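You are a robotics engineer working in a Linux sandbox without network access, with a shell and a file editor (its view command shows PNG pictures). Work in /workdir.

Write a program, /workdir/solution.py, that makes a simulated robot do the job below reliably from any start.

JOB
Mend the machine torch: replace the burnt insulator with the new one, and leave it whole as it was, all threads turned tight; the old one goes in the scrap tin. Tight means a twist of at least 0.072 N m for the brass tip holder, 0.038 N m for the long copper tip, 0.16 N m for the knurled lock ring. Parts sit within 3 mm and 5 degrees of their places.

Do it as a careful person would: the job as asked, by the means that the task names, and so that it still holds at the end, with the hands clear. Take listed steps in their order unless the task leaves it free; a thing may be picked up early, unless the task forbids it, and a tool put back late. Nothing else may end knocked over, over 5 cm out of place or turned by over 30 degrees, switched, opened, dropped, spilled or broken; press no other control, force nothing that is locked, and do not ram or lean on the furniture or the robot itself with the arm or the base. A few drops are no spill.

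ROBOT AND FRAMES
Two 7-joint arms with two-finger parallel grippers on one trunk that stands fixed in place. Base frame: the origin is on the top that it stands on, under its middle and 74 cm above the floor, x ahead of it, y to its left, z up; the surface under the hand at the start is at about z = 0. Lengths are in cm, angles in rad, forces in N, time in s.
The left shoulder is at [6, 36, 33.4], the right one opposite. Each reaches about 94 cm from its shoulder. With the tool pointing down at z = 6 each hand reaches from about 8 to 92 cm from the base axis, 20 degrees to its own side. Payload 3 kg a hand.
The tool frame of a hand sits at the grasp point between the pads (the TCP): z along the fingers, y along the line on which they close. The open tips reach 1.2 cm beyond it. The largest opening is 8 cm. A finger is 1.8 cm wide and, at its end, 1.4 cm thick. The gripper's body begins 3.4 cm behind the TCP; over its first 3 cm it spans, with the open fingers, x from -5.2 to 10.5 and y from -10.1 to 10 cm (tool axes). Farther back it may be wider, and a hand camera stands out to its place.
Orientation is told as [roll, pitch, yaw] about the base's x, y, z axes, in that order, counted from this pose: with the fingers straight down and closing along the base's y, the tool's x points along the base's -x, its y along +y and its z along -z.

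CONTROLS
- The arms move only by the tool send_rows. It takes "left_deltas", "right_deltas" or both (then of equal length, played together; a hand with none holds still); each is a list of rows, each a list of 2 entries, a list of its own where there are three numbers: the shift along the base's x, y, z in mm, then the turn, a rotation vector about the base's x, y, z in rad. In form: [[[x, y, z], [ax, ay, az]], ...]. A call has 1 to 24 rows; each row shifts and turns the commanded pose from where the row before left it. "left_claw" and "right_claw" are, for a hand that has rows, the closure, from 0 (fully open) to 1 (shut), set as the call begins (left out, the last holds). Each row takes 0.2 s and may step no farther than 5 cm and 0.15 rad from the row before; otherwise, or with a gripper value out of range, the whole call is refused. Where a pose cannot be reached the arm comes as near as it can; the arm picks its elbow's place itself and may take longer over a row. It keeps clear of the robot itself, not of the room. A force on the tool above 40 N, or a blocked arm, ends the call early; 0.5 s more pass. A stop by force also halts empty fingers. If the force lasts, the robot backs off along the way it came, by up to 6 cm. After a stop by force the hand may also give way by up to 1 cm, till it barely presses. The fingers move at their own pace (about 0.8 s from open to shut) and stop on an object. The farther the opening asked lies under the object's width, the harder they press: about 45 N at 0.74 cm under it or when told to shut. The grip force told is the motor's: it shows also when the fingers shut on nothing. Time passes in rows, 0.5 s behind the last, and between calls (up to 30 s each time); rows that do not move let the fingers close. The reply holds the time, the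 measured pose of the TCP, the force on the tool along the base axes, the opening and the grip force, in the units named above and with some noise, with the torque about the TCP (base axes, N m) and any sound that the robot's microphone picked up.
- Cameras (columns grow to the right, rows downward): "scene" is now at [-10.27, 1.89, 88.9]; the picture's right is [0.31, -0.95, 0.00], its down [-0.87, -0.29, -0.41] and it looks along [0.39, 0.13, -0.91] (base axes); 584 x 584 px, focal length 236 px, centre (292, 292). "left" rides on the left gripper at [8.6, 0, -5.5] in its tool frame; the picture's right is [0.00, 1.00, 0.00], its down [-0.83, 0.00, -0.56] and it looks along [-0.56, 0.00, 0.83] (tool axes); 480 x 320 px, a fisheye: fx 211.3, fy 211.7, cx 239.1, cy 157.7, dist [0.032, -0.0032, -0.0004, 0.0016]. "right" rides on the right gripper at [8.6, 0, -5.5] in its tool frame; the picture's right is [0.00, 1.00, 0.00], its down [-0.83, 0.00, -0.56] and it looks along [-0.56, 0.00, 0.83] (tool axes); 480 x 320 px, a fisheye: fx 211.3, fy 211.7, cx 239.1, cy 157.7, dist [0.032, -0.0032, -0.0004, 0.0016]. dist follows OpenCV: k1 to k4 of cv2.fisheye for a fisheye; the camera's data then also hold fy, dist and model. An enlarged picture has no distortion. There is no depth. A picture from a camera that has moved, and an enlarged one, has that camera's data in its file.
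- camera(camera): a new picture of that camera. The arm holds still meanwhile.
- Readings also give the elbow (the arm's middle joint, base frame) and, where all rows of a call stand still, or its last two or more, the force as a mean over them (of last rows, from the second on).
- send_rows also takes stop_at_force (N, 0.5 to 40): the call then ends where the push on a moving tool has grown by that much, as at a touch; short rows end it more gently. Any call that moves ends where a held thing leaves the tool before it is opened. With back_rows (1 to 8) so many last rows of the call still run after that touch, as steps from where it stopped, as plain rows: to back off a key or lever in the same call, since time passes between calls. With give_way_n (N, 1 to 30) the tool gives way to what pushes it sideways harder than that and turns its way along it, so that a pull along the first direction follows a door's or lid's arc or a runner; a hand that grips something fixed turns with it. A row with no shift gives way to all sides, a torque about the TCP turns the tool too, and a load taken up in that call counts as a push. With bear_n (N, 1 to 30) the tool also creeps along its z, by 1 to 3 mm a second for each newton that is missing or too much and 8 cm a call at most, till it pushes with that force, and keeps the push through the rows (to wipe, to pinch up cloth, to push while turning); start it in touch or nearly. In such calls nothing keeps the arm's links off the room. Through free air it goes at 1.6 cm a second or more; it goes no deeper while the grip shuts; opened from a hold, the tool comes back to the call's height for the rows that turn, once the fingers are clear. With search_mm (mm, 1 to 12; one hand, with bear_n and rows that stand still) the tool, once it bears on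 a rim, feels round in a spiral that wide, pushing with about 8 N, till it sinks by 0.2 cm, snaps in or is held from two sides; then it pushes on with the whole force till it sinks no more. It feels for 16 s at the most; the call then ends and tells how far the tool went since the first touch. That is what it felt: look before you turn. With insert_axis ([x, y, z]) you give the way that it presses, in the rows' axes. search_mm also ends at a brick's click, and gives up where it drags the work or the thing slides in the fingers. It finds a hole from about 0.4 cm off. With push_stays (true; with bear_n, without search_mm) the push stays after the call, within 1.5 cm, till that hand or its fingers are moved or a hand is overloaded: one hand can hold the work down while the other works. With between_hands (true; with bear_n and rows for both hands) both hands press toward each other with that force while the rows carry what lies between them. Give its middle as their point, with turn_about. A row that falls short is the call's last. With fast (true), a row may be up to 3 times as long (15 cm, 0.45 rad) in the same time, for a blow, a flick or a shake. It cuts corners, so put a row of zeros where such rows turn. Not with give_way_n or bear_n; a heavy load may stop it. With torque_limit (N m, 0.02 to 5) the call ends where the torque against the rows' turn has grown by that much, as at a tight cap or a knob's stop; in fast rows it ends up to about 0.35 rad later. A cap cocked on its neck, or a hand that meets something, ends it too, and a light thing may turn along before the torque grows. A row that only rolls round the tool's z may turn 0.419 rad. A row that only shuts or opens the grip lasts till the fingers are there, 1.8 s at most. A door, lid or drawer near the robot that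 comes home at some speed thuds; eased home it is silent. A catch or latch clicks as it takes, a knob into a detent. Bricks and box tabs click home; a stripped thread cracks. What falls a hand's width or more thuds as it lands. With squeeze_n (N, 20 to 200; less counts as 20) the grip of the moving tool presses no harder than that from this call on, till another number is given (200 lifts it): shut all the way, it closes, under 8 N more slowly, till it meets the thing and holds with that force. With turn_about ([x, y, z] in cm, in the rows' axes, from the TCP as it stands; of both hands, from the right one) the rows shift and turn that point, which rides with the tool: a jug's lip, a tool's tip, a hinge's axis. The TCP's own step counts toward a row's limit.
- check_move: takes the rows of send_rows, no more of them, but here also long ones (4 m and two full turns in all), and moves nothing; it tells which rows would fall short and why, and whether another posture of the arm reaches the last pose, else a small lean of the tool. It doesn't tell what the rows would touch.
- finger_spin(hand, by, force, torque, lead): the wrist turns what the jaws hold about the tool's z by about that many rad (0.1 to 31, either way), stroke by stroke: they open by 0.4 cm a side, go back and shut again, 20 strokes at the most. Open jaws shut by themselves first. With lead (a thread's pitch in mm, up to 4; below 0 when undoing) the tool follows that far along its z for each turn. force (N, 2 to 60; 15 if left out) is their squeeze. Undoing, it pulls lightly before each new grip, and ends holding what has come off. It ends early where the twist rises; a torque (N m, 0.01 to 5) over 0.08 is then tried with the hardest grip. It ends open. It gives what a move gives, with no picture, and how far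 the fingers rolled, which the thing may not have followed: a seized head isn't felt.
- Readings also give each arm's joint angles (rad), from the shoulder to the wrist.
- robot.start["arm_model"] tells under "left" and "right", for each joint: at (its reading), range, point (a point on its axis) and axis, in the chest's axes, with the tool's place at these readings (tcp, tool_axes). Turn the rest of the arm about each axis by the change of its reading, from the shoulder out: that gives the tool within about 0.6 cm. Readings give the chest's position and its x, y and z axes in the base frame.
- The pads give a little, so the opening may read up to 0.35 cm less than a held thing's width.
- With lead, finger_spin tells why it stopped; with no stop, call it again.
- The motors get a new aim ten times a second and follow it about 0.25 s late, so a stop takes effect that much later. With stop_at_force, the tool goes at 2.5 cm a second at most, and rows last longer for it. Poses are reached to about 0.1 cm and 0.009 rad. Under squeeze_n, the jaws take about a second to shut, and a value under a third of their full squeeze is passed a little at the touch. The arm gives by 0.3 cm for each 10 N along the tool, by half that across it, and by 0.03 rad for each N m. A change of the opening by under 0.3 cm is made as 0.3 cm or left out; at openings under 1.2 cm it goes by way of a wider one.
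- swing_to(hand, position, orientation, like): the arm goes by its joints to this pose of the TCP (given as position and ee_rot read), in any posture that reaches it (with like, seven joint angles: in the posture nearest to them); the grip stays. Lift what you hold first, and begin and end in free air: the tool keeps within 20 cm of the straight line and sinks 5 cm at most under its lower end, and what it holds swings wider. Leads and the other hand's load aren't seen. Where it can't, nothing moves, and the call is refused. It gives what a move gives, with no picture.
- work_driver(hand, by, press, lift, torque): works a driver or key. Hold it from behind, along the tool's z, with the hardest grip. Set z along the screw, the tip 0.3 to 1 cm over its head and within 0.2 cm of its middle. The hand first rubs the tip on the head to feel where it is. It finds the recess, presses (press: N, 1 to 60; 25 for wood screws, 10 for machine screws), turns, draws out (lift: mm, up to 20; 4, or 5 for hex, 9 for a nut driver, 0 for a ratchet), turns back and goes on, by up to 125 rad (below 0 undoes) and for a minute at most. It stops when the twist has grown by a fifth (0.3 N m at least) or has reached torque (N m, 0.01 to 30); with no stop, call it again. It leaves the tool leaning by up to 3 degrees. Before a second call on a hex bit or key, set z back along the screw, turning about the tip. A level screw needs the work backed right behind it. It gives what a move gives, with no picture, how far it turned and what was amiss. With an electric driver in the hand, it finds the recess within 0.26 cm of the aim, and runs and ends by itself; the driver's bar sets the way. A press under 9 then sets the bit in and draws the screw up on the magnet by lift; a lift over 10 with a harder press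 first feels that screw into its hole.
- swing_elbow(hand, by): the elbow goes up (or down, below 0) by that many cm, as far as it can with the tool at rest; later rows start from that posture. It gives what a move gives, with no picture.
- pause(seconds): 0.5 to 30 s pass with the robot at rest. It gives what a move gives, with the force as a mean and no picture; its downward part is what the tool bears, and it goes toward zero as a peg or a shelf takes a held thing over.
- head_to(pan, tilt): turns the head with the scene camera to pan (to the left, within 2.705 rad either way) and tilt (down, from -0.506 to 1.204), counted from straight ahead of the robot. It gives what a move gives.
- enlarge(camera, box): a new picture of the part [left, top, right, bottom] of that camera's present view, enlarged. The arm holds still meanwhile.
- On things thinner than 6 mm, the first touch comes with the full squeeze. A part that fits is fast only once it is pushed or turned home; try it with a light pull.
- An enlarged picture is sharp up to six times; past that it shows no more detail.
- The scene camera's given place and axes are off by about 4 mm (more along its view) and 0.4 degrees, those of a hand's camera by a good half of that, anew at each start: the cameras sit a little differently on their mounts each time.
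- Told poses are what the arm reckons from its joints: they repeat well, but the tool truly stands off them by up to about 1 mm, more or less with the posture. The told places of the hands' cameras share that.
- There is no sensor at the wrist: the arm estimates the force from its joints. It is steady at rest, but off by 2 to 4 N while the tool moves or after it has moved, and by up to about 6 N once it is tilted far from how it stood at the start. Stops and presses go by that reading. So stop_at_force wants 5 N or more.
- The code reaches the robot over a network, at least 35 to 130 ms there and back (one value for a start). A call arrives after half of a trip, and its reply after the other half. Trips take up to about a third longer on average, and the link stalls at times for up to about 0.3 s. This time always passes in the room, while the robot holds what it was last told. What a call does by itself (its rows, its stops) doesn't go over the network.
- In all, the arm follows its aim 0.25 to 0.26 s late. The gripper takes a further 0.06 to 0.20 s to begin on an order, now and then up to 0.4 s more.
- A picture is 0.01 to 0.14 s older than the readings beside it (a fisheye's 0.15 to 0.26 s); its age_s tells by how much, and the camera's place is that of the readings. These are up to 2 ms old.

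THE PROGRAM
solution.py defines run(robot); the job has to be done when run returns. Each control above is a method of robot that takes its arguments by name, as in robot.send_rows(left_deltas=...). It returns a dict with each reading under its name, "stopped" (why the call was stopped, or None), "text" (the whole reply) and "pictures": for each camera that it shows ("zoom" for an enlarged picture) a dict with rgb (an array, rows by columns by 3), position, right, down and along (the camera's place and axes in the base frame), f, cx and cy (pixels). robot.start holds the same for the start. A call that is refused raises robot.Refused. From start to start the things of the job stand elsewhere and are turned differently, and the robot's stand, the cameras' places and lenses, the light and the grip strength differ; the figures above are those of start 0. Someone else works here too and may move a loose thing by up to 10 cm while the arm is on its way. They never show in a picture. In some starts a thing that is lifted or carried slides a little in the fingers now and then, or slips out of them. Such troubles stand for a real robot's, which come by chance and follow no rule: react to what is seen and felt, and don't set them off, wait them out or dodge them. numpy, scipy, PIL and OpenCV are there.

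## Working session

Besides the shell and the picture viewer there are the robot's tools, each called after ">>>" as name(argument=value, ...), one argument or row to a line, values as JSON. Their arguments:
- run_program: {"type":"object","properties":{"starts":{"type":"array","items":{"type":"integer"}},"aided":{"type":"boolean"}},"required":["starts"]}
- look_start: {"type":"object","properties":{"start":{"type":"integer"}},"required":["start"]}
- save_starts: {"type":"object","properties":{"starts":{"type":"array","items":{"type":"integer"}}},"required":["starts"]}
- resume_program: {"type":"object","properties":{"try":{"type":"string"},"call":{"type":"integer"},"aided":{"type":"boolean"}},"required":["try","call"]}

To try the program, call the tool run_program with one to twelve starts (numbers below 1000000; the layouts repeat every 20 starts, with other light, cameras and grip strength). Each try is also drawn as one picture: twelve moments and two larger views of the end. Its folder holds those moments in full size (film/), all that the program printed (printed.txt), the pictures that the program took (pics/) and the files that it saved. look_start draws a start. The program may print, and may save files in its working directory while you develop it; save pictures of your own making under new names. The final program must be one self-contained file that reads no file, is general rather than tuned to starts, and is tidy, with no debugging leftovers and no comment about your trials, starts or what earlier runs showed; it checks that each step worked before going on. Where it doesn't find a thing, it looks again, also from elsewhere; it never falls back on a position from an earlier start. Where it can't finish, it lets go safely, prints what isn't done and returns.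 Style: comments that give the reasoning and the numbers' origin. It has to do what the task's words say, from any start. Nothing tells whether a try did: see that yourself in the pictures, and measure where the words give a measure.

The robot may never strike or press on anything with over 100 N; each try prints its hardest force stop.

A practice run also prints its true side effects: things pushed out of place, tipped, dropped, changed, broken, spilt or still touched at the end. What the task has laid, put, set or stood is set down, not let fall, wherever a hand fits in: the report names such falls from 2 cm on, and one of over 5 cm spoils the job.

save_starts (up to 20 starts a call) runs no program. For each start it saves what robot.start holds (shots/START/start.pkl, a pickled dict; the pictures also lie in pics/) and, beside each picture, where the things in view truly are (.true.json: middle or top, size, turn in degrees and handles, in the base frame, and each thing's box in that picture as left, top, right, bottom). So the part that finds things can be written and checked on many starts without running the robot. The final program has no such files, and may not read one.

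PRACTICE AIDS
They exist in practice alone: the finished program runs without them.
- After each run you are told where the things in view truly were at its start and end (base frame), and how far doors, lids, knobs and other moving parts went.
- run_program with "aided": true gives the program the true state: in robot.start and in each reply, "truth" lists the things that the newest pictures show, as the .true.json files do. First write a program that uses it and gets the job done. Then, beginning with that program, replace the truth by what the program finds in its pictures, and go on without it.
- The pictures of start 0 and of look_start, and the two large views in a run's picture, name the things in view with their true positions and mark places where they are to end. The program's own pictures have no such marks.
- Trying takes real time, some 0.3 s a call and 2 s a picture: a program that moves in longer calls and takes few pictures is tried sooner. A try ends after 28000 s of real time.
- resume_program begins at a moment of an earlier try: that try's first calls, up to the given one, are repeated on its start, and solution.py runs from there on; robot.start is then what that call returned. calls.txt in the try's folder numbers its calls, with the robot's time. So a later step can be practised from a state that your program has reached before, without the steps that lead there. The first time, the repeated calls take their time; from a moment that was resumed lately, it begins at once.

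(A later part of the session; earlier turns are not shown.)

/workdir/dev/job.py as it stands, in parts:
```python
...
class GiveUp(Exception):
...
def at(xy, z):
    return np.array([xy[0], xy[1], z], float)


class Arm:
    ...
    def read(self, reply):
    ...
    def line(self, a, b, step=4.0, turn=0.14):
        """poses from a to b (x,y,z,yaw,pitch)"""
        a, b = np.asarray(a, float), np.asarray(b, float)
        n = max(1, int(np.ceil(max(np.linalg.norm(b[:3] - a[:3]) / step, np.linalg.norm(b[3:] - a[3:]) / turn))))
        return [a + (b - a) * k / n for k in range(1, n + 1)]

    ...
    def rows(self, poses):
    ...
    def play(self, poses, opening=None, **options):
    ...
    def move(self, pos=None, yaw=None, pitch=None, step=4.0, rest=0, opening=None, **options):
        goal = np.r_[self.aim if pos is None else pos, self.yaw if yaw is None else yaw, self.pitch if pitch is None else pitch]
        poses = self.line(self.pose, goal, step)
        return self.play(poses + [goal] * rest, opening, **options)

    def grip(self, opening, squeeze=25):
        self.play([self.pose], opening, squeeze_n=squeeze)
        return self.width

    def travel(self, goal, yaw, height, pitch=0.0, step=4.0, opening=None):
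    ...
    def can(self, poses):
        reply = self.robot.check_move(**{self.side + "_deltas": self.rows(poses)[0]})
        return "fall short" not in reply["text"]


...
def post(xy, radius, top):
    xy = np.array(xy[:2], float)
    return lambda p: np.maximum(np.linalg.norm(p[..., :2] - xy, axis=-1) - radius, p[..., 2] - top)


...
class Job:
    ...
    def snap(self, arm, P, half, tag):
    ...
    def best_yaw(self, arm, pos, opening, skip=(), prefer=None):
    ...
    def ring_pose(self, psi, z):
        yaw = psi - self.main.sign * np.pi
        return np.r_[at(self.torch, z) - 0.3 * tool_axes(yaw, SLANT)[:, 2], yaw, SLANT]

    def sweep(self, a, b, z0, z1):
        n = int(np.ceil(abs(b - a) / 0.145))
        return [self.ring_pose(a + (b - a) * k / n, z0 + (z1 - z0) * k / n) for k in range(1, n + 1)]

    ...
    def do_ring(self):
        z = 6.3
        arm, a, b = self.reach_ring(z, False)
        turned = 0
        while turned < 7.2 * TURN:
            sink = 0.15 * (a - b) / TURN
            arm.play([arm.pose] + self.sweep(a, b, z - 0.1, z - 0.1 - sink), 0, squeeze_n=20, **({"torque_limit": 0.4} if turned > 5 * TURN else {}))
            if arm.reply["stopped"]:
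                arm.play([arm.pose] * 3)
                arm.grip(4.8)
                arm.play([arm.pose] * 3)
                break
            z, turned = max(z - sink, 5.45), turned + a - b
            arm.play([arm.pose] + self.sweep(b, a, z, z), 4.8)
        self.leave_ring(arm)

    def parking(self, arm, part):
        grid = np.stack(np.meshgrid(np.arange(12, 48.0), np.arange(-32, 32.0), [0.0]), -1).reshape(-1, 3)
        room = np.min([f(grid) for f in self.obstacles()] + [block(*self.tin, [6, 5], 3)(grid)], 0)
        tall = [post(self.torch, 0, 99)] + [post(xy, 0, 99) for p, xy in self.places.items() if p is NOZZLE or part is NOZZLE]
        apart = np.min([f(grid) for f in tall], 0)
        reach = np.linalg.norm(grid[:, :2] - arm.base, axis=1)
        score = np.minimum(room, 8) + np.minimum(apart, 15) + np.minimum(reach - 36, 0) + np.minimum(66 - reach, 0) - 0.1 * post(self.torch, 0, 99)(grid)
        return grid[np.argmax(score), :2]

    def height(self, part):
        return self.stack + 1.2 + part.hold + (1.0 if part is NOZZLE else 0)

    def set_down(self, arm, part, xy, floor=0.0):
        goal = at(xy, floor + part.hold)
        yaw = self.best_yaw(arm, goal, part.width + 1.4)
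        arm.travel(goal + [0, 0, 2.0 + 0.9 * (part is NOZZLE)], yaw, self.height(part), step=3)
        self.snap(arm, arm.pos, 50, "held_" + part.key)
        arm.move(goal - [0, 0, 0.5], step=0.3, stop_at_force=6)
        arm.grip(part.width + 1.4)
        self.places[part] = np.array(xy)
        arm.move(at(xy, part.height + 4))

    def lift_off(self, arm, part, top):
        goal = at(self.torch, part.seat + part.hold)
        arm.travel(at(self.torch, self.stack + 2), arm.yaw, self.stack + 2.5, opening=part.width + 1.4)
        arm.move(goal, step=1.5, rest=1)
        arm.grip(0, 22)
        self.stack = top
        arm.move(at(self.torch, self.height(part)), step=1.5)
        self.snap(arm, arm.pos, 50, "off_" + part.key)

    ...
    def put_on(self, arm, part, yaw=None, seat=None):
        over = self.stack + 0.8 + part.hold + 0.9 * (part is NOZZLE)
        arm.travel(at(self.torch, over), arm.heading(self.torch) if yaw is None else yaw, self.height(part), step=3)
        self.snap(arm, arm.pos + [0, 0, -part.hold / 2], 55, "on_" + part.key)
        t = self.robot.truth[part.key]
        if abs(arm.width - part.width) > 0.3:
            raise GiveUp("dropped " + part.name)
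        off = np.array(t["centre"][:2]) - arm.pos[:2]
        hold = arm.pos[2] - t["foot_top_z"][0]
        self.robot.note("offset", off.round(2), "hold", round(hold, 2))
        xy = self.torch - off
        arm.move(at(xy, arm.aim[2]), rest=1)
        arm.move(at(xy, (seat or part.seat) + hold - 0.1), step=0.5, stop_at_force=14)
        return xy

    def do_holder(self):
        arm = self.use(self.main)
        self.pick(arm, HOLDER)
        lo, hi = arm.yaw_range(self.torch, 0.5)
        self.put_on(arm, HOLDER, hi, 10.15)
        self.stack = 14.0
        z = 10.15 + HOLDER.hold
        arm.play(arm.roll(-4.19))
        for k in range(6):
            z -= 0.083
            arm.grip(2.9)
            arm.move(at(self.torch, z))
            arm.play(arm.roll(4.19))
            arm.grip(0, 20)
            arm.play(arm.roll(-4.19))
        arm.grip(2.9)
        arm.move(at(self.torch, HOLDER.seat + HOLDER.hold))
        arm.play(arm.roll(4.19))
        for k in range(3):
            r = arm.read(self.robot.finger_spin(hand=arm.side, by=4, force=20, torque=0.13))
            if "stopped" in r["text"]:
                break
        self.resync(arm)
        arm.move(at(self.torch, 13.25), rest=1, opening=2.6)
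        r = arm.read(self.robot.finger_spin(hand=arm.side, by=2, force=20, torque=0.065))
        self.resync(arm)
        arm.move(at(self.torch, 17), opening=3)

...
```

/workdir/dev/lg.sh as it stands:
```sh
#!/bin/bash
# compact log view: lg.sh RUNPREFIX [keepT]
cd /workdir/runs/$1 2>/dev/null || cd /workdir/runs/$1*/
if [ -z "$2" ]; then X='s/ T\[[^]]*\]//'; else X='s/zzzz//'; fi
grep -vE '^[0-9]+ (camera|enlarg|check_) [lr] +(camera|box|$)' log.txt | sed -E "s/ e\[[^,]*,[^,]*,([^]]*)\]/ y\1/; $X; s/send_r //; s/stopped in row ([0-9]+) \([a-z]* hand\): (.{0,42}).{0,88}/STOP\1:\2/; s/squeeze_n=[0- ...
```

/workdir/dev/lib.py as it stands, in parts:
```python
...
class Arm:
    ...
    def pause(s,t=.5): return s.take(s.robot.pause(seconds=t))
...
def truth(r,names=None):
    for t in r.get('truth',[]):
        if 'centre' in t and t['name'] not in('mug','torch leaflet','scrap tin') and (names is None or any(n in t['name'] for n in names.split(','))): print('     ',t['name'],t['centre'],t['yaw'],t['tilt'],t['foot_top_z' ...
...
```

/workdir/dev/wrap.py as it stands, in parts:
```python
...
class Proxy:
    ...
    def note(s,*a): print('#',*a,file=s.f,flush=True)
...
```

```bash
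cd /workdir
python3 - <<'E'
import re
s=open('dev/job.py').read()
s=s.replace('''        score = np.minimum(room, 8) + np.minimum(apart, 15) + np.minimum(reach - 36, 0) + np.minimum(66 - reach, 0) - 0.1 * post(self.torch, 0, 99)(grid)
        return grid[np.argmax(score), :2]
''','''        other = np.linalg.norm(grid[:, :2] - arm.base * [1, -1], axis=1)
        score = np.minimum(room, 7) + np.minimum(apart, 14) + np.minimum(reach - 36, 0) + np.minimum(62 - reach, 0) + np.minimum(other - 27, 0) - 0.1 * post(self.torch, 0, 99)(grid)
        for k in range(8):
            xy = grid[np.argmax(score), :2]
            yaw = self.best_yaw(arm, at(xy, part.hold), part.width + 1.4)
            if arm.can([np.r_[xy, self.height(part), yaw, 0], np.r_[xy, part.hold, yaw, 0]]):
                return xy
            self.robot.note("no parking", xy)
            score[np.linalg.norm(grid[:, :2] - xy, axis=1) < 4] = -99
        raise GiveUp("parking")
''')
s=s.replace('''        reply = self.robot.check_move(**{self.side + "_deltas": self.rows(poses)[0]})
''','''        a, path = self.pose, []
        for b in poses:
            path, a = path + self.line(a, b, 99, 2.0), b
        reply = self.robot.check_move(**{self.side + "_deltas": self.rows(path)[0]})
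''')
s=s.replace('''            if arm.reply["stopped"]:
                arm.play([arm.pose] * 3)
                arm.grip(4.8)
                arm.play([arm.pose] * 3)
                break
''','''            if arm.reply["stopped"]:
                psi = arm.yaw + arm.sign * np.pi
                arm.play([self.ring_pose(psi, z)] + self.sweep(psi, a, z, z), 4.8)
                arm.grip(0, 20)
                for k in range(1, 5):
                    arm.play([self.ring_pose(a - 0.1 * k + 0.05, z), self.ring_pose(a - 0.1 * k, z)] + [self.ring_pose(a - 0.1 * k, z)] * 2)
                break
''')
s=s.replace('''        self.snap(arm, arm.pos, 50, "held_" + part.key)
''','''        self.snap(arm, arm.pos, 50, "held_" + part.key)
        t = self.robot.truth[part.key]
        self.robot.note("HELD", part.key, (np.array(t["centre"][:2]) - arm.pos[:2]).round(2), round(arm.pos[2] - t["foot_top_z"][0], 2), "tilt", t["tilt"], "w", arm.width)
        if abs(arm.width - part.width) > 0.3:
            self.lost(arm, part)
''')
s=s.replace('''        if abs(arm.width - part.width) > 0.3:
            raise GiveUp("dropped " + part.name)
''','''        if abs(arm.width - part.width) > 0.3:
            self.lost(arm, part)
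''')
s=s.replace('''        self.robot.note("offset", off.round(2), "hold", round(hold, 2))
''','''        self.robot.note("HELD", part.key, off.round(2), round(hold, 2), "tilt", t["tilt"], "w", arm.width)
''')
s=s.replace('''    def lift_off(self''','''    def lost(self, arm, part):
        import pickle
        self.robot.note("LOST", part.key)
        self.robot.pause(seconds=3)
        arm.move(at(arm.aim, 30), opening=8)
        for k, y in enumerate((-8, 8)):
            arm.travel([28, y, 34], 0.0, 30)
            r = self.robot.camera(camera=arm.side)
            pickle.dump((r["pictures"][arm.side], arm.pos, arm.axes, arm.width, dict(self.robot.truth)), open(f"v{self.robot.n:03d}_lost{k}.pkl", "wb"))
        raise GiveUp("dropped " + part.name)

    def lift_off(self''')
s=s.replace("torque=0.13","torque=0.15").replace("torque=0.065","torque=0.06")
open('dev/job.py','w').write(s)
E
cat > dev/sol_aided.py <<'E'
import sys; sys.path.insert(0,'/workdir/dev')
from job import *
from wrap import Proxy
def run(robot):
    robot=Proxy(robot)
    job=Job(robot)
    try:
        for s in job.STEPS:
            robot.note('STEP',s); getattr(job,s)()
    except GiveUp as e: print('GiveUp',e)
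E
cp dev/sol_aided.py solution.py
```

```text
(no output)
```

>>> run_program(
  starts=[0,2,3,4,5,6,7,8,9,10,11,12],
  aided=true,
)

```text
start 0: the program ran to its end; ended at 684 s after 279 calls; force stops 0; side effects: none; picture: runs/019_start0/film.png
truly, at the start (base frame, cm): long copper nozzle middle [32.0, -2.0, 9.8], turned -90.0 degrees; knurled lock ring middle [32.0, -2.0, 5.4], turned -90.0 degrees; scrap tin top [37.6, 26.0, 0.4], turned -59.0 degrees; torch leaflet middle [52.7, -10.3, 13.3], turned -73.0 degrees; mug middle [66.0, 46.0, 4.8], turned 50.0 degrees; scrap tin middle [37.6, 26.0, 1.5], turned -59.0 degrees
truly, at the end (base frame, cm): new insulator middle [32.0, -2.1, 7.5], turned 81.0 degrees; gas diffuser middle [32.0, -2.0, 8.8], turned -95.0 degrees; long copper nozzle middle [32.0, -2.0, 9.8], turned -125.0 degrees; brass tip holder middle [32.0, -2.0, 10.7], turned 160.0 degrees; long copper tip middle [32.0, -2.0, 12.5], turned 166.0 degrees; knurled lock ring middle [32.0, -2.0, 5.4], turned -91.0 degrees; burnt insulator middle [37.6, 26.0, 0.9], turned -36.0 degrees; scrap tin top [37.6, 26.0, 0.4], turned -59.0 degrees; mug middle [66.0, 46.0, 4.8], turned 50.0 degrees; scrap tin middle [37.6, 26.0, 1.5], turned -59.0 degrees; torch leaflet middle [52.7, -10.3, 13.3], turned -73.0 degrees

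start 2: the program ran to its end; ended at 667 s after 267 calls; force stops 1, the hardest at 40 N; side effects: none; picture: runs/019_start2/film.png
truly, at the start (base frame, cm): new insulator middle [11.0, -12.4, 0.5], turned 93.0 degrees; long copper nozzle middle [27.0, -7.0, 9.8], turned -90.0 degrees; long copper tip middle [27.0, -7.0, 12.5], turned -90.0 degrees; knurled lock ring middle [27.0, -7.0, 5.4], turned -90.0 degrees; scrap tin top [31.2, 7.7, 0.4], turned -104.0 degrees; torch leaflet middle [55.0, -14.9, 13.3], turned -79.0 degrees; scrap tin middle [31.2, 7.7, 1.5], turned -104.0 degrees
truly, at the end (base frame, cm): new insulator middle [27.0, -7.0, 7.5], turned 44.0 degrees; gas diffuser middle [27.1, -7.0, 8.8], turned 24.0 degrees; long copper nozzle middle [27.0, -7.0, 9.8], turned -128.0 degrees; brass tip holder middle [27.0, -7.0, 10.7], turned 151.0 degrees; long copper tip middle [27.0, -7.0, 12.5], turned 156.0 degrees; knurled lock ring middle [27.0, -7.0, 5.4], turned -80.0 degrees; burnt insulator middle [31.2, 7.7, 0.9], turned -73.0 degrees; scrap tin top [31.2, 7.7, 0.4], turned -104.0 degrees; mug middle [61.0, 41.0, 4.8], turned 50.0 degrees; torch leaflet middle [55.2, -14.7, 13.3], turned -80.0 degrees

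start 3: the program ran to its end; ended at 697 s after 279 calls; force stops 0; side effects: none; picture: runs/019_start3/film.png
truly, at the start (base frame, cm): new insulator middle [37.3, -1.1, 0.5], turned 19.0 degrees; long copper nozzle middle [32.0, -12.0, 9.8], turned -90.0 degrees; long copper tip middle [32.0, -12.0, 12.5], turned -90.0 degrees; knurled lock ring middle [32.0, -12.0, 5.4], turned -90.0 degrees; scrap tin top [25.8, 12.4, 0.4], turned -96.0 degrees; torch leaflet middle [56.1, -7.7, 13.3], turned -100.0 degrees
truly, at the end (base frame, cm): new insulator middle [32.0, -12.0, 7.5], turned 28.0 degrees; gas diffuser middle [32.0, -12.0, 8.8], turned -153.0 degrees; long copper nozzle middle [32.0, -12.0, 9.8], turned 55.0 degrees; brass tip holder middle [32.0, -12.0, 10.7], turned -168.0 degrees; long copper tip middle [32.0, -12.0, 12.5], turned -163.0 degrees; knurled lock ring middle [32.0, -12.0, 5.4], turned 162.0 degrees; burnt insulator middle [25.8, 12.5, 0.9], turned -108.0 degrees; scrap tin top [25.8, 12.4, 0.4], turned -96.0 degrees; mug middle [66.0, 36.0, 4.8], turned 50.0 degrees

start 4: the program ran to its end; ended at 714 s after 275 calls; force stops 0; side effects: none; picture: runs/019_start4/film.png
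truly, at the start (base frame, cm): new insulator middle [16.3, 5.0, 0.5], turned 64.0 degrees; long copper nozzle middle [32.0, 8.0, 9.8], turned -90.0 degrees; long copper tip middle [32.0, 8.0, 12.5], turned -90.0 degrees; knurled lock ring middle [32.0, 8.0, 5.4], turned -90.0 degrees; scrap tin top [26.5, 26.5, 0.4], turned -70.0 degrees; torch leaflet middle [55.2, 3.8, 13.3], turned -93.0 degrees; mug middle [66.0, 56.0, 4.8], turned 50.0 degrees; scrap tin middle [26.5, 26.5, 1.5], turned -70.0 degrees
truly, at the end (base frame, cm): new insulator middle [32.0, 8.0, 7.5], turned 60.0 degrees; long copper nozzle middle [32.0, 8.0, 9.8], turned -170.0 degrees; long copper tip middle [32.0, 8.0, 12.5], turned -55.0 degrees; knurled lock ring middle [32.0, 8.0, 5.4], turned -58.0 degrees; burnt insulator middle [26.5, 26.5, 0.9], turned -97.0 degrees; scrap tin top [26.5, 26.5, 0.4], turned -70.0 degrees; torch leaflet middle [55.2, 3.8, 13.3], turned -93.0 degrees; mug middle [66.0, 56.0, 4.8], turned 50.0 degrees; scrap tin middle [26.5, 26.5, 1.5], turned -70.0 degrees
GiveUp the right arm did not get to [ 44 -43  38]: stopped in row 14 (right hand): the arm was blocked (forearm on something outside); the commanded pose is now the measured one

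start 5: the program ran to its end; ended at 208 s after 72 calls; force stops 0; side effects: none; picture: runs/019_start5/film.png
truly, at the start (base frame, cm): new insulator middle [31.3, -17.6, 0.5], turned 144.0 degrees; long copper nozzle middle [27.0, -7.0, 9.8], turned -90.0 degrees; long copper tip middle [27.0, -7.0, 12.5], turned -90.0 degrees; knurled lock ring middle [27.0, -7.0, 5.4], turned -90.0 degrees; scrap tin top [18.3, 18.1, 0.4], turned -86.0 degrees; torch leaflet middle [53.9, -4.4, 13.3], turned -77.0 degrees; mug middle [61.0, 41.0, 4.8], turned 50.0 degrees
truly, at the end (base frame, cm): new insulator middle [31.3, -17.6, 0.5], turned 144.0 degrees; long copper nozzle middle [27.0, -7.0, 9.8], turned -100.0 degrees; long copper tip middle [27.0, -7.0, 12.5], turned -90.0 degrees; knurled lock ring middle [27.0, -7.0, 6.3], turned -58.0 degrees; scrap tin top [18.3, 18.1, 0.4], turned -86.0 degrees; scrap tin middle [18.3, 18.1, 1.5], turned -86.0 degrees; torch leaflet middle [53.9, -4.4, 13.3], turned -77.0 degrees
GiveUp dropped nozzle

start 6: the program ran to its end; ended at 664 s after 272 calls; force stops 0; side effects: none; picture: runs/019_start6/film.png
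truly, at the start (base frame, cm): new insulator middle [32.1, -21.9, 0.5], turned -70.0 degrees; long copper nozzle middle [27.0, -12.0, 9.8], turned -90.0 degrees; long copper tip middle [27.0, -12.0, 12.5], turned -90.0 degrees; knurled lock ring middle [27.0, -12.0, 5.4], turned -90.0 degrees; scrap tin top [22.7, 15.4, 0.4], turned -107.0 degrees; torch leaflet middle [57.3, -9.0, 13.3], turned -94.0 degrees; scrap tin middle [22.7, 15.4, 1.5], turned -107.0 degrees; mug middle [61.0, 36.0, 4.8], turned 50.0 degrees
truly, at the end (base frame, cm): new insulator middle [27.0, -12.0, 7.5], turned -42.0 degrees; gas diffuser middle [27.0, -12.0, 8.8], turned -157.0 degrees; long copper nozzle middle [27.0, -12.0, 9.8], turned -143.0 degrees; brass tip holder middle [27.0, -12.0, 10.7], turned 177.0 degrees; long copper tip middle [27.0, -12.0, 12.5], turned 177.0 degrees; knurled lock ring middle [27.0, -12.0, 5.4], turned -112.0 degrees; burnt insulator middle [22.7, 15.4, 0.9], turned -127.0 degrees; scrap tin top [22.7, 15.4, 0.4], turned -107.0 degrees; mug middle [61.0, 36.0, 4.8], turned 50.0 degrees

start 7: the program ran to its end; ended at 335 s after 134 calls; force stops 0; side effects: none; picture: runs/019_start7/film.png
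truly, at the start (base frame, cm): new insulator middle [18.2, -18.4, 0.5], turned -144.0 degrees; long copper nozzle middle [32.0, -2.0, 9.8], turned -90.0 degrees; long copper tip middle [32.0, -2.0, 12.5], turned -90.0 degrees; knurled lock ring middle [32.0, -2.0, 5.4], turned -90.0 degrees; scrap tin top [32.6, 27.9, 0.4], turned -87.0 degrees; torch leaflet middle [55.9, -0.6, 13.3], turned -91.0 degrees; mug middle [66.0, 46.0, 4.8], turned 50.0 degrees; scrap tin middle [32.6, 27.9, 1.5], turned -87.0 degrees
truly, at the end (base frame, cm): new insulator middle [18.2, -18.4, 0.5], turned -144.0 degrees; gas diffuser middle [33.0, 12.0, 0.8], turned -96.0 degrees; long copper nozzle middle [32.0, -16.1, 4.4], turned -91.0 degrees; brass tip holder middle [18.0, -1.8, 1.1], turned 101.0 degrees; long copper tip middle [18.0, -1.8, 3.0], turned 101.0 degrees; knurled lock ring middle [32.0, -16.0, 0.9], turned 27.0 degrees; burnt insulator middle [32.7, 28.0, 0.9], turned -110.0 degrees; scrap tin top [32.6, 27.9, 0.4], turned -87.0 degrees; scrap tin middle [32.6, 27.9, 1.5], turned -87.0 degrees; mug middle [66.0, 46.0, 4.8], turned 50.0 degrees; torch leaflet middle [55.9, -0.6, 13.3], turned -91.0 degrees
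GiveUp the right arm did not get to [ 44 -43  38]: None

start 8: the program ran to its end; ended at 719 s after 291 calls; force stops 0; side effects: none; picture: runs/019_start8/film.png
truly, at the start (base frame, cm): new insulator middle [33.6, -18.9, 0.5], turned 87.0 degrees; long copper nozzle middle [32.0, 8.0, 9.8], turned -90.0 degrees; long copper tip middle [32.0, 8.0, 12.5], turned -90.0 degrees; knurled lock ring middle [32.0, 8.0, 5.4], turned -90.0 degrees; scrap tin top [36.0, 23.0, 0.4], turned -121.0 degrees; torch leaflet middle [62.1, 13.0, 13.3], turned -102.0 degrees; mug middle [66.0, 56.0, 4.8], turned 50.0 degrees; scrap tin middle [36.0, 23.0, 1.5], turned -121.0 degrees
truly, at the end (base frame, cm): new insulator middle [32.0, 8.0, 7.5], turned 58.0 degrees; gas diffuser middle [32.0, 8.0, 8.8], turned 132.0 degrees; long copper nozzle middle [32.0, 8.0, 9.8], turned 127.0 degrees; brass tip holder middle [32.0, 8.0, 10.7], turned -57.0 degrees; long copper tip middle [32.0, 8.0, 12.5], turned -57.0 degrees; knurled lock ring middle [32.0, 8.0, 5.4], turned 173.0 degrees; burnt insulator middle [35.9, 23.0, 0.9], turned -31.0 degrees; scrap tin top [36.0, 23.0, 0.4], turned -121.0 degrees; mug middle [66.0, 56.0, 4.8], turned 50.0 degrees; scrap tin middle [36.0, 23.0, 1.5], turned -121.0 degrees
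GiveUp the right arm did not get to [ 44 -43  38]: stopped in row 13 (right hand): the arm was blocked (forearm on something outside); the commanded pose is now the measured one

start 9: the program ran to its end; ended at 673 s after 272 calls; force stops 0; side effects: none; picture: runs/019_start9/film.png
truly, at the start (base frame, cm): new insulator middle [28.9, -24.9, 0.5], turned -65.0 degrees; long copper nozzle middle [32.0, -2.0, 9.8], turned -90.0 degrees; long copper tip middle [32.0, -2.0, 12.5], turned -90.0 degrees; knurled lock ring middle [32.0, -2.0, 5.4], turned -90.0 degrees; scrap tin top [25.0, 20.4, 0.4], turned -106.0 degrees; torch leaflet middle [59.1, -7.3, 13.3], turned -78.0 degrees; mug middle [66.0, 46.0, 4.8], turned 50.0 degrees
truly, at the end (base frame, cm): new insulator middle [32.0, -2.0, 7.5], turned -142.0 degrees; gas diffuser middle [32.0, -2.0, 8.8], turned -91.0 degrees; long copper nozzle middle [32.0, -2.0, 9.8], turned -92.0 degrees; brass tip holder middle [32.0, -2.0, 10.7], turned 154.0 degrees; long copper tip middle [32.0, -2.0, 12.5], turned 154.0 degrees; knurled lock ring middle [32.0, -2.0, 5.4], turned -91.0 degrees; burnt insulator middle [25.1, 20.4, 0.9], turned -129.0 degrees; scrap tin top [25.0, 20.4, 0.4], turned -106.0 degrees; mug middle [66.0, 46.0, 4.8], turned 50.0 degrees

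start 10: the program ran to its end; ended at 691 s after 277 calls; force stops 0; side effects: none; picture: runs/019_start10/film.png
truly, at the start (base frame, cm): new insulator middle [19.6, -2.7, 0.5], turned -177.0 degrees; long copper nozzle middle [32.0, -2.0, 9.8], turned -90.0 degrees; long copper tip middle [32.0, -2.0, 12.5], turned -90.0 degrees; knurled lock ring middle [32.0, -2.0, 5.4], turned -90.0 degrees; scrap tin top [21.5, 15.8, 0.4], turned -111.0 degrees; torch leaflet middle [57.9, -0.1, 13.3], turned -94.0 degrees; mug middle [66.0, 46.0, 4.8], turned 50.0 degrees
truly, at the end (base frame, cm): new insulator middle [32.0, -2.0, 7.5], turned 99.0 degrees; gas diffuser middle [32.0, -2.0, 8.8], turned -104.0 degrees; long copper nozzle middle [32.0, -2.0, 9.8], turned -115.0 degrees; brass tip holder middle [32.0, -2.0, 10.7], turned 162.0 degrees; long copper tip middle [32.0, -2.0, 12.5], turned 162.0 degrees; knurled lock ring middle [32.0, -2.0, 5.4], turned 2.0 degrees; burnt insulator middle [21.5, 15.8, 0.9], turned -16.0 degrees; scrap tin top [21.5, 15.8, 0.4], turned -111.0 degrees; mug middle [66.0, 46.0, 4.8], turned 50.0 degrees

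start 11: the program ran to its end; ended at 677 s after 276 calls; force stops 0; side effects: none; picture: runs/019_start11/film.png
truly, at the start (base frame, cm): new insulator middle [29.8, -18.3, 0.5], turned -86.0 degrees; long copper nozzle middle [32.0, -2.0, 9.8], turned -90.0 degrees; knurled lock ring middle [32.0, -2.0, 5.4], turned -90.0 degrees; scrap tin top [22.0, 12.1, 0.4], turned -126.0 degrees; torch leaflet middle [59.6, -3.8, 13.3], turned -108.0 degrees; mug middle [66.0, 46.0, 4.8], turned 50.0 degrees
truly, at the end (base frame, cm): new insulator middle [32.0, -2.1, 7.5], turned -142.0 degrees; gas diffuser middle [32.0, -2.0, 8.8], turned -155.0 degrees; long copper nozzle middle [32.0, -2.0, 9.8], turned -91.0 degrees; brass tip holder middle [32.0, -2.0, 10.7], turned -130.0 degrees; long copper tip middle [32.0, -2.0, 12.5], turned -130.0 degrees; knurled lock ring middle [32.0, -2.0, 5.4], turned 28.0 degrees; burnt insulator middle [22.1, 12.1, 0.9], turned -32.0 degrees; scrap tin top [22.0, 12.1, 0.4], turned -126.0 degrees; mug middle [66.0, 46.0, 4.8], turned 50.0 degrees

start 12: the program ran to its end; ended at 650 s after 268 calls; force stops 0; side effects: none; picture: runs/019_start12/film.png
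truly, at the start (base frame, cm): new insulator middle [31.3, -15.4, 0.5], turned -176.0 degrees; long copper nozzle middle [27.0, -2.0, 9.8], turned -90.0 degrees; long copper tip middle [27.0, -2.0, 12.5], turned -90.0 degrees; knurled lock ring middle [27.0, -2.0, 5.4], turned -90.0 degrees; scrap tin top [28.6, 17.0, 0.4], turned -57.0 degrees; torch leaflet middle [55.3, -11.2, 13.3], turned -106.0 degrees; mug middle [61.0, 46.0, 4.8], turned 50.0 degrees
truly, at the end (base frame, cm): new insulator middle [27.0, -2.0, 7.5], turned 148.0 degrees; gas diffuser middle [27.0, -2.0, 8.8], turned -69.0 degrees; long copper nozzle middle [27.0, -2.0, 9.8], turned -131.0 degrees; brass tip holder middle [27.0, -2.0, 10.7], turned -120.0 degrees; long copper tip middle [27.0, -2.0, 12.5], turned -115.0 degrees; knurled lock ring middle [27.0, -2.0, 5.4], turned 16.0 degrees; burnt insulator middle [28.7, 17.0, 0.9], turned -85.0 degrees; scrap tin top [28.6, 17.0, 0.4], turned -57.0 degrees; mug middle [61.0, 46.0, 4.8], turned 50.0 degrees
```

```bash
cd /workdir; for s in 0 2 3 4 5 6 7 8 9 10 11 12; do echo "== $s: $(grep -E '^# (HELD|MOVED|LOST|no park)' runs/019_start$s/log.txt | sed -E 's/# HELD //; s/ +/ /g; s/\[ /[/; s/ \]/]/; s/ tilt 0//; s/ w [0-9.]*//' | tr '\n' ';')"; done; grep -hE 'left the|slid|slip|leaves|thud|crack|click' runs/019_start*/log.txt | cut -c1-60,150-400 | head
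```

```text
== 0: noz [0.03 0.08] 5.88 tilt 1;hol [-0.05 0.09] 1.54;dif [0.05 0.05] 1.45;old [0.03 0.] 1.35;new [-0.04 0.12] 1.33;dif [-0.06 0.07] 1.41 tilt 1;hol [0.06 0.01] 1.46;noz [0.03 0.] 5.91;
== 2: noz [0.05 -0.05] 5.89;hol [0.06 -0.04] 1.52;dif [0.01 -0.01] 1.45;old [0.06 -0.08] 1.42;new [0.02 -0.01] 1.32;dif [-0.03 -0.13] 1.45;hol [0.06 0.02] 1.48;noz [0.02 -0.06] 5.87;
== 3: noz [-0.04 0.01] 5.93;hol [0.05 -0.03] 1.58;dif [0.1 -0.02] 1.49;old [0. 0.] 1.38;new [-0.01 -0.11] 1.37;dif [0.01 -0.12] 1.31;hol [0.06 0.] 1.5;noz [-0.05 -0.04] 5.84;
== 4: noz [0.02 0.02] 5.92;hol [-0.02 -0.04] 1.44;dif [0.05 0.] 1.38;old [-0.04 0.] 1.36;new [0.01 0.06] 1.33;dif [0. 0.04] 1.43;hol [-0.09 -0.05] 1.49;noz [-0.03 0.] 5.84;
== 5: noz [-6. -12.95] 3.35;# LOST noz;
== 6: noz [-0.04 0.02] 5.87;hol [-0.01 -0.09] 1.54;dif [-0.06 -0.08] 1.51;old [-0.02 0.04] 1.38;new [-0.02 -0.05] 1.37;dif [-0.02 -0.09] 1.35;hol [0.08 -0.01] 1.47;noz [0.03 -0.07] 5.89;
== 7: noz [0.04 -0.03] 5.87;hol [-0.02 0.11] 1.54;dif [0.07 -0.09] 1.49;old [0.07 0.] 1.37;
== 8: noz [0.01 0.03] 5.85;hol [-0.08 -0.03] 1.49;# no parking [40. -5.];dif [0.04 -0.04] 1.37;old [-0.05 0.09] 1.33;new [-0.03 -0.03] 1.32;dif [-0.01 -0.07] 1.43;hol [-0.07 -0.01] 1.4;noz [-0.04 -0.08] 6.01;
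== 9: noz [0. 0.] 5.9;hol [-0.02 0.04] 1.52;dif [0.07 -0.07] 1.39;old [0.12 0.02] 1.39;new [-0.07 0.07] 1.4;dif [0.05 -0.08] 1.43;hol [0.09 0.08] 1.5;noz [0. 0.] 5.91;
== 10: noz [0.08 -0.01] 5.92;hol [-0.09 0.02] 1.5;dif [-0.05 0.05] 1.42;old [0.04 0.] 1.32;new [-0.01 -0.02] 1.36;dif [0.04 -0.04] 1.47;hol [0.05 -0.01] 1.47;noz [0. -0.07] 5.94;
== 11: noz [0.05 -0.08] 5.87;hol [0.08 -0.03] 1.48;dif [0.06 0.01] 1.43;old [-0.06 -0.06] 1.38;new [-0.03 0.05] 1.4;dif [-0.03 -0.04] 1.4;hol [-0.07 -0.04] 1.46;noz [0.03 -0.04] 5.93;
== 12: noz [0.03 0.07] 5.86;hol [0.12 0.02] 1.49;dif [0.03 0.04] 1.42;old [0.07 -0.06] 1.45;new [0.09 -0.05] 1.32;dif [0.09 -0.02] 1.47;hol [0.16 0.05] 1.47;noz [0. 0.11] 5.9;
62 send_r l t194.5 p[27.0,-7.0,16.88] e[0.0,0.002,-1.117] F[g left the tool; the commanded pose is now the measured one noz[27.0,-7.0,9.8] y-100 t0 ring[27.0,-7.0,6.3] y-58 t0
```

```bash
cd /workdir && echo 5; dev/lg.sh 019_start5 | sed -n '/s_nozzle_off/,$p' | cut -c1-260; echo 2; grep -B3 -A3 -E 'stopped in row.*(force|block)' runs/019_start2/log.txt | grep -v stop_at_force | cut -c1-330; for s in 4 7 8; do echo $s; tail -2 runs/019_start$s/log.txt | cut -c1-330; done; echo tip; grep -h ' finger ' runs/019_start{0,2,3,6,12}/log.txt | sed -E 's/ p\[.*T\[[^]]*\]//; s/the twist at the wrist rose to the torque asked for/TW/' | cut -c1-200
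```

```text
5
# STEP s_nozzle_off
59 l t190.0 p[27.0,-7.03,16.19] y-1.119 F[1.5,0.0,0.2] w4.03 g0.0 
60 l t191.5 p[26.97,-7.01,11.26] y-1.117 F[2.0,0.7,-0.4] w4.03 g0.1 
61 l t193.1 p[26.98,-7.01,11.26] y-1.117 F[1.8,0.8,-0.4] w2.61 g20.7 
62 l t194.5 p[27.0,-7.0,16.88] y-1.117 F[0.5,-1.1,-0.8] w1.12 g0.0 STOP5:the held thing left the tool; the commande
# yaw -1.12 room 2.6
64 check_ l every row is in reach 
# yaw -1.12 room 2.6
65 l t198.3 p[33.0,5.95,8.75] y-1.117 F[0.4,-1.3,0.4] w0.0 g2.6 
# HELD noz [ -6. -12.95] 3.35 tilt 0 w 0.0
# LOST noz
67 pause r t201.9 p[43.97,-42.97,37.98] y0.002 F[-1.2,0.0,0.8] w7.99 g0.1 seconds=3 
68 l t203.6 p[32.91,6.0,29.98] y-1.12 F[0.7,-1.1,-0.1] w7.95 g0.1 
69 l t206.4 p[28.02,-7.96,33.98] y0.002 F[-0.1,-0.2,1.3] w7.95 g0.1 
71 l t208.0 p[28.01,7.95,33.96] y-0.002 F[-0.5,-0.1,0.4] w7.95 g0.1 
2
65 send_r l t200.2 p[28.95,-20.95,8.79] e[0.002,-0.004,-1.03] F[-3.0,1.1,0.2] T[-0.13,-0.35,0.17] w2.62 g21.3   noz[29.0,-21.0,7.3] y-85 t0 ring[29.0,-21.0,2.8] y-36 t0
66 enlarg l camera=left box=[189, 194, 289, 294]  
# HELD noz [ 0.05 -0.05] 5.89 tilt 0 w 2.62
68 send_r l t204.7 p[28.99,-21.03,5.92] e[-0.001,0.003,-1.028] F[-0.8,0.8,2.0] T[-0.04,-0.1,0.03] w4.02 g0.0 squeeze_n=25  noz[29.0,-21.0,4.4] y-85 t0
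69 send_r l t205.8 p[28.94,-20.96,12.82] e[-0.001,0.002,-1.028] F[-1.0,2.0,1.2] T[-0.18,-0.15,-0.06] w4.02 g0.1   
# STEP undo_holder
--
99 send_r l t274.4 p[14.94,1.04,3.52] e[-0.002,0.002,-3.107] F[-1.9,0.4,1.5] T[-0.15,-0.19,0.07] w1.58 g21.4   hol[15.0,1.0,3.1] y-28 t0 tip[15.0,1.0,5.0] y-28 t0
100 enlarg l camera=left box=[189, 194, 289, 294]  
# HELD hol [ 0.06 -0.04] 1.52 tilt 0 w 1.58
102 send_r l t278.3 p[14.97,1.12,1.48] e[-0.002,0.002,-3.107] F[0.8,-0.1,3.4] T[-0.07,0.15,-0.01] w2.98 g0.1 squeeze_n=25  
103 send_r l t279.3 p[14.98,1.01,8.39] e[0.002,0.004,-3.107] F[0.6,1.1,2.1] T[-0.25,0.02,0.02] w2.98 g0.0   
# STEP s_rings_off
--
110 send_r l t290.4 p[44.99,11.91,3.45] e[0.004,0.004,-1.436] F[1.2,1.2,0.4] T[-0.24,0.1,0.16] w1.9 g20.2   dif[45.0,11.9,2.8] y6 t0 leaf[55.2,-14.7,13.3] y-80 t0 mug[61.0,41.0,4.8] y50 t0
111 enlarg l camera=left box=[189, 194, 289, 294]  
# HELD dif [ 0.01 -0.01] 1.45 tilt 0 w 1.9
113 send_r l t294.3 p[45.03,11.92,1.42] e[-0.003,-0.002,-1.43] F[-0.3,1.6,0.4] T[-0.2,0.09,-0.08] w3.31 g0.1 squeeze_n=25  
114 send_r l t295.4 p[44.92,12.04,5.6] e[-0.003,-0.002,-1.431] F[-0.4,1.3,0.9] T[-0.2,-0.12,-0.08] w3.31 g0.0   
115 send_r l t298.4 p[26.93,-6.93,15.99] e[-0.003,-0.003,-1.114] F[-1.5,-0.2,2.5] T[0.13,-0.03,0.11] w3.31 g0.1   
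--
123 send_r l t308.3 p[31.14,7.78,3.82] e[-0.005,-0.003,-0.81] F[-1.9,-1.1,1.9] T[0.11,-0.38,0.09] w1.87 g21.1   old[31.2,7.7,2.9] y-73 t0
124 enlarg l camera=left box=[189, 194, 289, 294]  
# HELD old [ 0.06 -0.08] 1.42 tilt 0 w 1.87
126 send_r l t312.2 p[31.18,7.74,1.8] e[0.004,-0.004,-0.81] F[-0.5,1.4,1.0] T[-0.15,-0.07,0.11] w3.26 g0.1 squeeze_n=25  
127 send_r l t313.0 p[31.2,7.72,5.01] e[0.004,-0.004,-0.81] F[-1.9,2.6,-0.3] T[-0.28,-0.01,-0.2] w3.26 g0.1   
# STEP s_rings_on
--
136 enlarg l camera=left box=[184, 177, 294, 287]  
# HELD new [ 0.02 -0.01] 1.32 tilt 0 w 1.82
137 send_r l t325.9 p[26.97,-6.99,12.72] e[0.005,0.002,-1.11] F[0.1,1.6,1.9] T[-0.19,0.04,0.02] w1.82 g20.8   
139 send_r l t329.9 p[27.0,-6.99,8.32] e[-0.004,-0.002,-1.11] F[-0.4,2.1,1.4] T[-0.33,-0.05,0.08] w3.23 g0.1 squeeze_n=25  
140 send_r l t330.9 p[26.95,-6.95,13.99] e[-0.004,-0.004,-1.11] F[-0.4,0.9,-0.3] T[-0.2,-0.02,0.05] w3.23 g0.0   
141 enlarg l camera=left box=[194, 123, 284, 213]  
--
165 enlarg l camera=left box=[184, 176, 294, 286]  
# HELD hol [0.06 0.02] 1.48 tilt 0 w 1.58
166 send_r l t365.8 p[26.95,-7.02,12.78] e[-0.002,-0.003,0.462] F[-0.2,-0.5,1.0] T[0.2,0.09,-0.09] w1.58 g20.7   
168 send_r l t370.2 p[27.02,-7.01,11.54] e[-0.003,0.004,2.548] F[2.8,1.2,-4.3] T[-0.15,-0.12,0.15] w1.58 g20.6   hol[27.0,-7.0,11.1] y-64 t0 tip[27.0,-7.0,13.0] y-64 t0
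169 send_r l t371.6 p[27.02,-7.02,11.54] e[-0.004,0.003,2.545] F[-0.3,1.3,0.4] T[-0.2,-0.06,0.02] w2.9 g0.0 squeeze_n=25  
170 send_r l t372.4 p[27.02,-7.01,11.53] e[-0.004,0.004,2.555] F[-0.3,1.2,-0.1] T[-0.14,0.0,0.07] w2.9 g0.0   
--
195 send_r l t421.7 p[27.04,-7.01,11.17] e[-0.002,-0.002,2.557] F[-0.6,0.1,0.9] T[-0.15,-0.1,-0.02] w2.9 g0.0   
196 send_r l t424.5 p[27.0,-6.98,11.13] e[0.002,0.002,0.472] F[0.0,2.6,2.5] T[-0.45,0.02,0.01] w2.9 g0.1   
197 send_r l t425.9 p[26.99,-6.99,11.13] e[0.0,0.002,0.466] F[-0.1,2.8,2.4] T[-0.44,0.0,0.08] w1.58 g17.5 squeeze_n=20  
198 send_r l t428.7 p[26.99,-6.99,11.27] e[0.0,0.0,-3.103] F[1.9,1.0,2.1] T[-0.13,0.12,-0.16] w1.58 g19.7  stops so far: 1, the hardest at 40 N|stopped in row 11 (left hand): the force on the tool passed its limit at 40 N (the readings are from after the stop); the commanded pose is now the measured one hol[27.0,-7.0,10.7] y151 
199 send_r l t429.9 p[27.0,-6.99,11.27] e[0.0,0.0,-3.1] F[2.0,0.0,1.5] T[-0.11,0.16,-0.02] w2.9 g0.1 squeeze_n=25 stops so far: 1, the hardest at 40 N 
200 send_r l t430.7 p[27.02,-6.97,11.08] e[0.0,0.0,-3.098] F[2.3,0.8,2.3] T[-0.22,0.21,0.02] w2.9 g0.2  stops so far: 1, the hardest at 40 N 
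201 send_r l t434.1 p[26.98,-6.99,11.08] e[0.002,0.007,1.094] F[-1.7,1.0,0.7] T[-0.18,-0.13,0.0] w2.9 g0.1  stops so far: 1, the hardest at 40 N 
4
274 enlarg r camera=right box=[185, 91, 295, 201]  
275 send_r r t713.5 p[36.01,-9.35,37.88] e[-0.012,0.002,0.689] F[-0.1,0.7,-0.1] T[-0.13,-0.01,0.18] w5.04 g0.0  the right forearm leant on something, up to 109 N|hardest press of base, trunk or arm so far: 61 N|stops so far: 1|stopped in row 14 (right hand): the arm was blocked (forearm on something outside); the commanded pose 
7
133 send_r r t334.7 p[32.58,27.83,24.05] e[0.002,-0.002,0.569] F[1.7,0.1,-0.6] T[-0.11,0.16,-0.09] w3.31 g0.1   
134 send_r r t335.4 p[32.55,27.83,26.96] e[0.002,0.0,0.571] F[0.5,2.8,0.7] T[-0.52,0.1,-0.06] w3.31 g0.1  right hand out of reach, approached as far as the arm can: row 1 (row 1: the arm would meet the other arm; short by 0.6 cm and 0.0 rad) 
8
290 enlarg r camera=right box=[183, 91, 293, 201]  
291 send_r r t719.2 p[36.05,-9.36,37.88] e[0.0,-0.005,0.689] F[0.6,-0.7,1.5] T[-0.04,0.08,-0.1] w5.01 g0.0  the right forearm leant on something, up to 111 N|hardest press of base, trunk or arm so far: 61 N|stops so far: 1|stopped in row 13 (right hand): the arm was blocked (forearm on something outside); the commanded pose is n
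tip
206 finger l t440.4 w2.89 g0.0 by=4 force=20 torque=0.15 fingers rolled: 0.367|strokes: 2|stopped: TW dif[32.0,-2.0,8.8] y-95 t0 hol[32.0,-2.0,10.7] y160 t0 tip[32.0,-2.0,12.5] y160 t0
208 finger l t453.1 w1.61 g0.1 by=2 force=20 torque=0.06 fingers rolled: 0.035|strokes: 2|stopped: TW tip[32.0,-2.0,12.5] y166 t0
202 finger l t445.8 w2.59 g0.1 by=4 force=20 torque=0.15 stops so far: 1, the hardest at 40 N|fingers rolled: 0.035|strokes: 2|stopped: TW 
204 finger l t458.8 w1.62 g0.1 by=2 force=20 torque=0.06 stops so far: 1, the hardest at 40 N|fingers rolled: 0.052|strokes: 2|stopped: TW tip[27.0,-7.0,12.5] y156 t0
208 finger l t453.9 w2.82 g0.1 by=4 force=20 torque=0.15 fingers rolled: 3.997|strokes: 2 dif[32.0,-12.0,8.8] y-153 t0 hol[32.0,-12.0,10.7] y-167 t0 tip[32.0,-12.0,12.5] y-167 t0
209 finger l t465.6 w2.6 g0.1 by=4 force=20 torque=0.15 fingers rolled: 0.0|strokes: 2|stopped: TW hol[32.0,-12.0,10.7] y-168 t0 tip[32.0,-12.0,12.5] y-168 t0
211 finger l t477.9 w1.61 g0.0 by=2 force=20 torque=0.06 fingers rolled: 0.14|strokes: 2|stopped: TW tip[32.0,-12.0,12.5] y-163 t0
205 finger l t444.6 w2.64 g0.1 by=4 force=20 torque=0.15 fingers rolled: 0.017|strokes: 2|stopped: TW hol[27.0,-12.0,10.7] y177 t0 tip[27.0,-12.0,12.5] y177 t0
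207 finger l t457.1 w1.58 g0.0 by=2 force=20 torque=0.06 fingers rolled: 0.209|strokes: 2|stopped: TW 
205 finger l t444.3 w2.59 g0.0 by=4 force=20 torque=0.15 fingers rolled: 0.0|strokes: 2|stopped: TW hol[27.0,-2.0,10.7] y-120 t0 tip[27.0,-2.0,12.5] y-120 t0
207 finger l t457.6 w1.62 g0.0 by=2 force=20 torque=0.06 fingers rolled: 0.035|strokes: 2|stopped: TW tip[27.0,-2.0,12.5] y-115 t0
```

```bash
cd /workdir && ls runs/019_start4/film | tail -4; python3 - <<'E'
import json,glob,re
for s in (0,2,3,4,5,6,7,8,9,10,11,12):
    L=open(f'runs/019_start{s}/log.txt').read()
    print(s,re.findall(r'new\[[^]]*\]',L)[:2],sorted(set(re.findall(r'tin\[[^]]*\]',L))),sorted(set(re.findall(r'leaf\[[^]]*\]',L))),sorted(set(re.findall(r'mug\[[^]]*\]',L))))
E
grep -E '^(107|108|109|110) ' runs/019_start2/log.txt | cut -c1-250; tail -3 runs/019_start4/calls.txt | cut -c1-300
```

```text
08_347s.png
09_467s.png
10_586s.png
11_714s.png
0 ['new[19.9,-12.7,0.5]', 'new[32.0,-1.9,11.8]'] [] [] []
2 ['new[27.0,-7.0,11.9]', 'new[27.0,-7.0,7.5]'] [] ['leaf[55.2,-14.7,13.3]'] ['mug[61.0,41.0,4.8]']
3 ['new[37.2,-1.2,0.5]', 'new[31.9,-12.1,11.8]'] ['tin[25.8,12.4,1.5]'] [] ['mug[66.0,36.0,4.8]']
4 ['new[32.0,8.0,11.9]', 'new[32.0,8.0,11.9]'] [] [] []
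5 [] ['tin[18.3,18.1,1.5]'] [] []
6 ['new[31.9,-21.9,0.5]', 'new[26.9,-12.0,11.8]'] [] [] []
7 [] [] [] []
8 ['new[32.0,8.0,11.9]', 'new[32.0,8.0,7.5]'] [] [] []
9 ['new[28.8,-24.8,0.5]', 'new[31.9,-1.9,11.8]'] ['tin[25.0,20.4,1.5]'] [] []
10 ['new[32.0,-2.0,11.8]', 'new[32.0,-2.0,7.5]'] ['tin[21.5,15.8,1.5]'] [] []
11 ['new[32.0,-1.9,11.8]', 'new[32.0,-2.0,11.8]'] ['tin[22.0,12.1,1.5]'] [] []
12 ['new[31.3,-15.3,0.5]', 'new[27.1,-2.0,11.9]'] ['tin[28.6,17.0,1.5]'] [] []
107 send_r l t285.9 p[26.99,-6.98,13.17] e[0.002,0.004,-3.107] F[-1.3,2.0,0.5] T[-0.19,-0.24,-0.15] w1.9 g20.8   
108 enlarg l camera=left box=[189, 194, 289, 294]  dif[27.0,-7.0,12.5] y-90 t0
109 check_ l  every row is in reach 
110 send_r l t290.4 p[44.99,11.91,3.45] e[0.004,0.004,-1.436] F[1.2,1.2,0.4] T[-0.24,0.1,0.16] w1.9 g20.2   dif[45.0,11.9,2.8] y6 t0 leaf[55.2,-14.7,13.3] y-80 t0 mug[61.0,41.0,4.8] y50 t0
273 709.3 s send_rows
274 709.4 s enlarge
275 713.5 s send_rows
```

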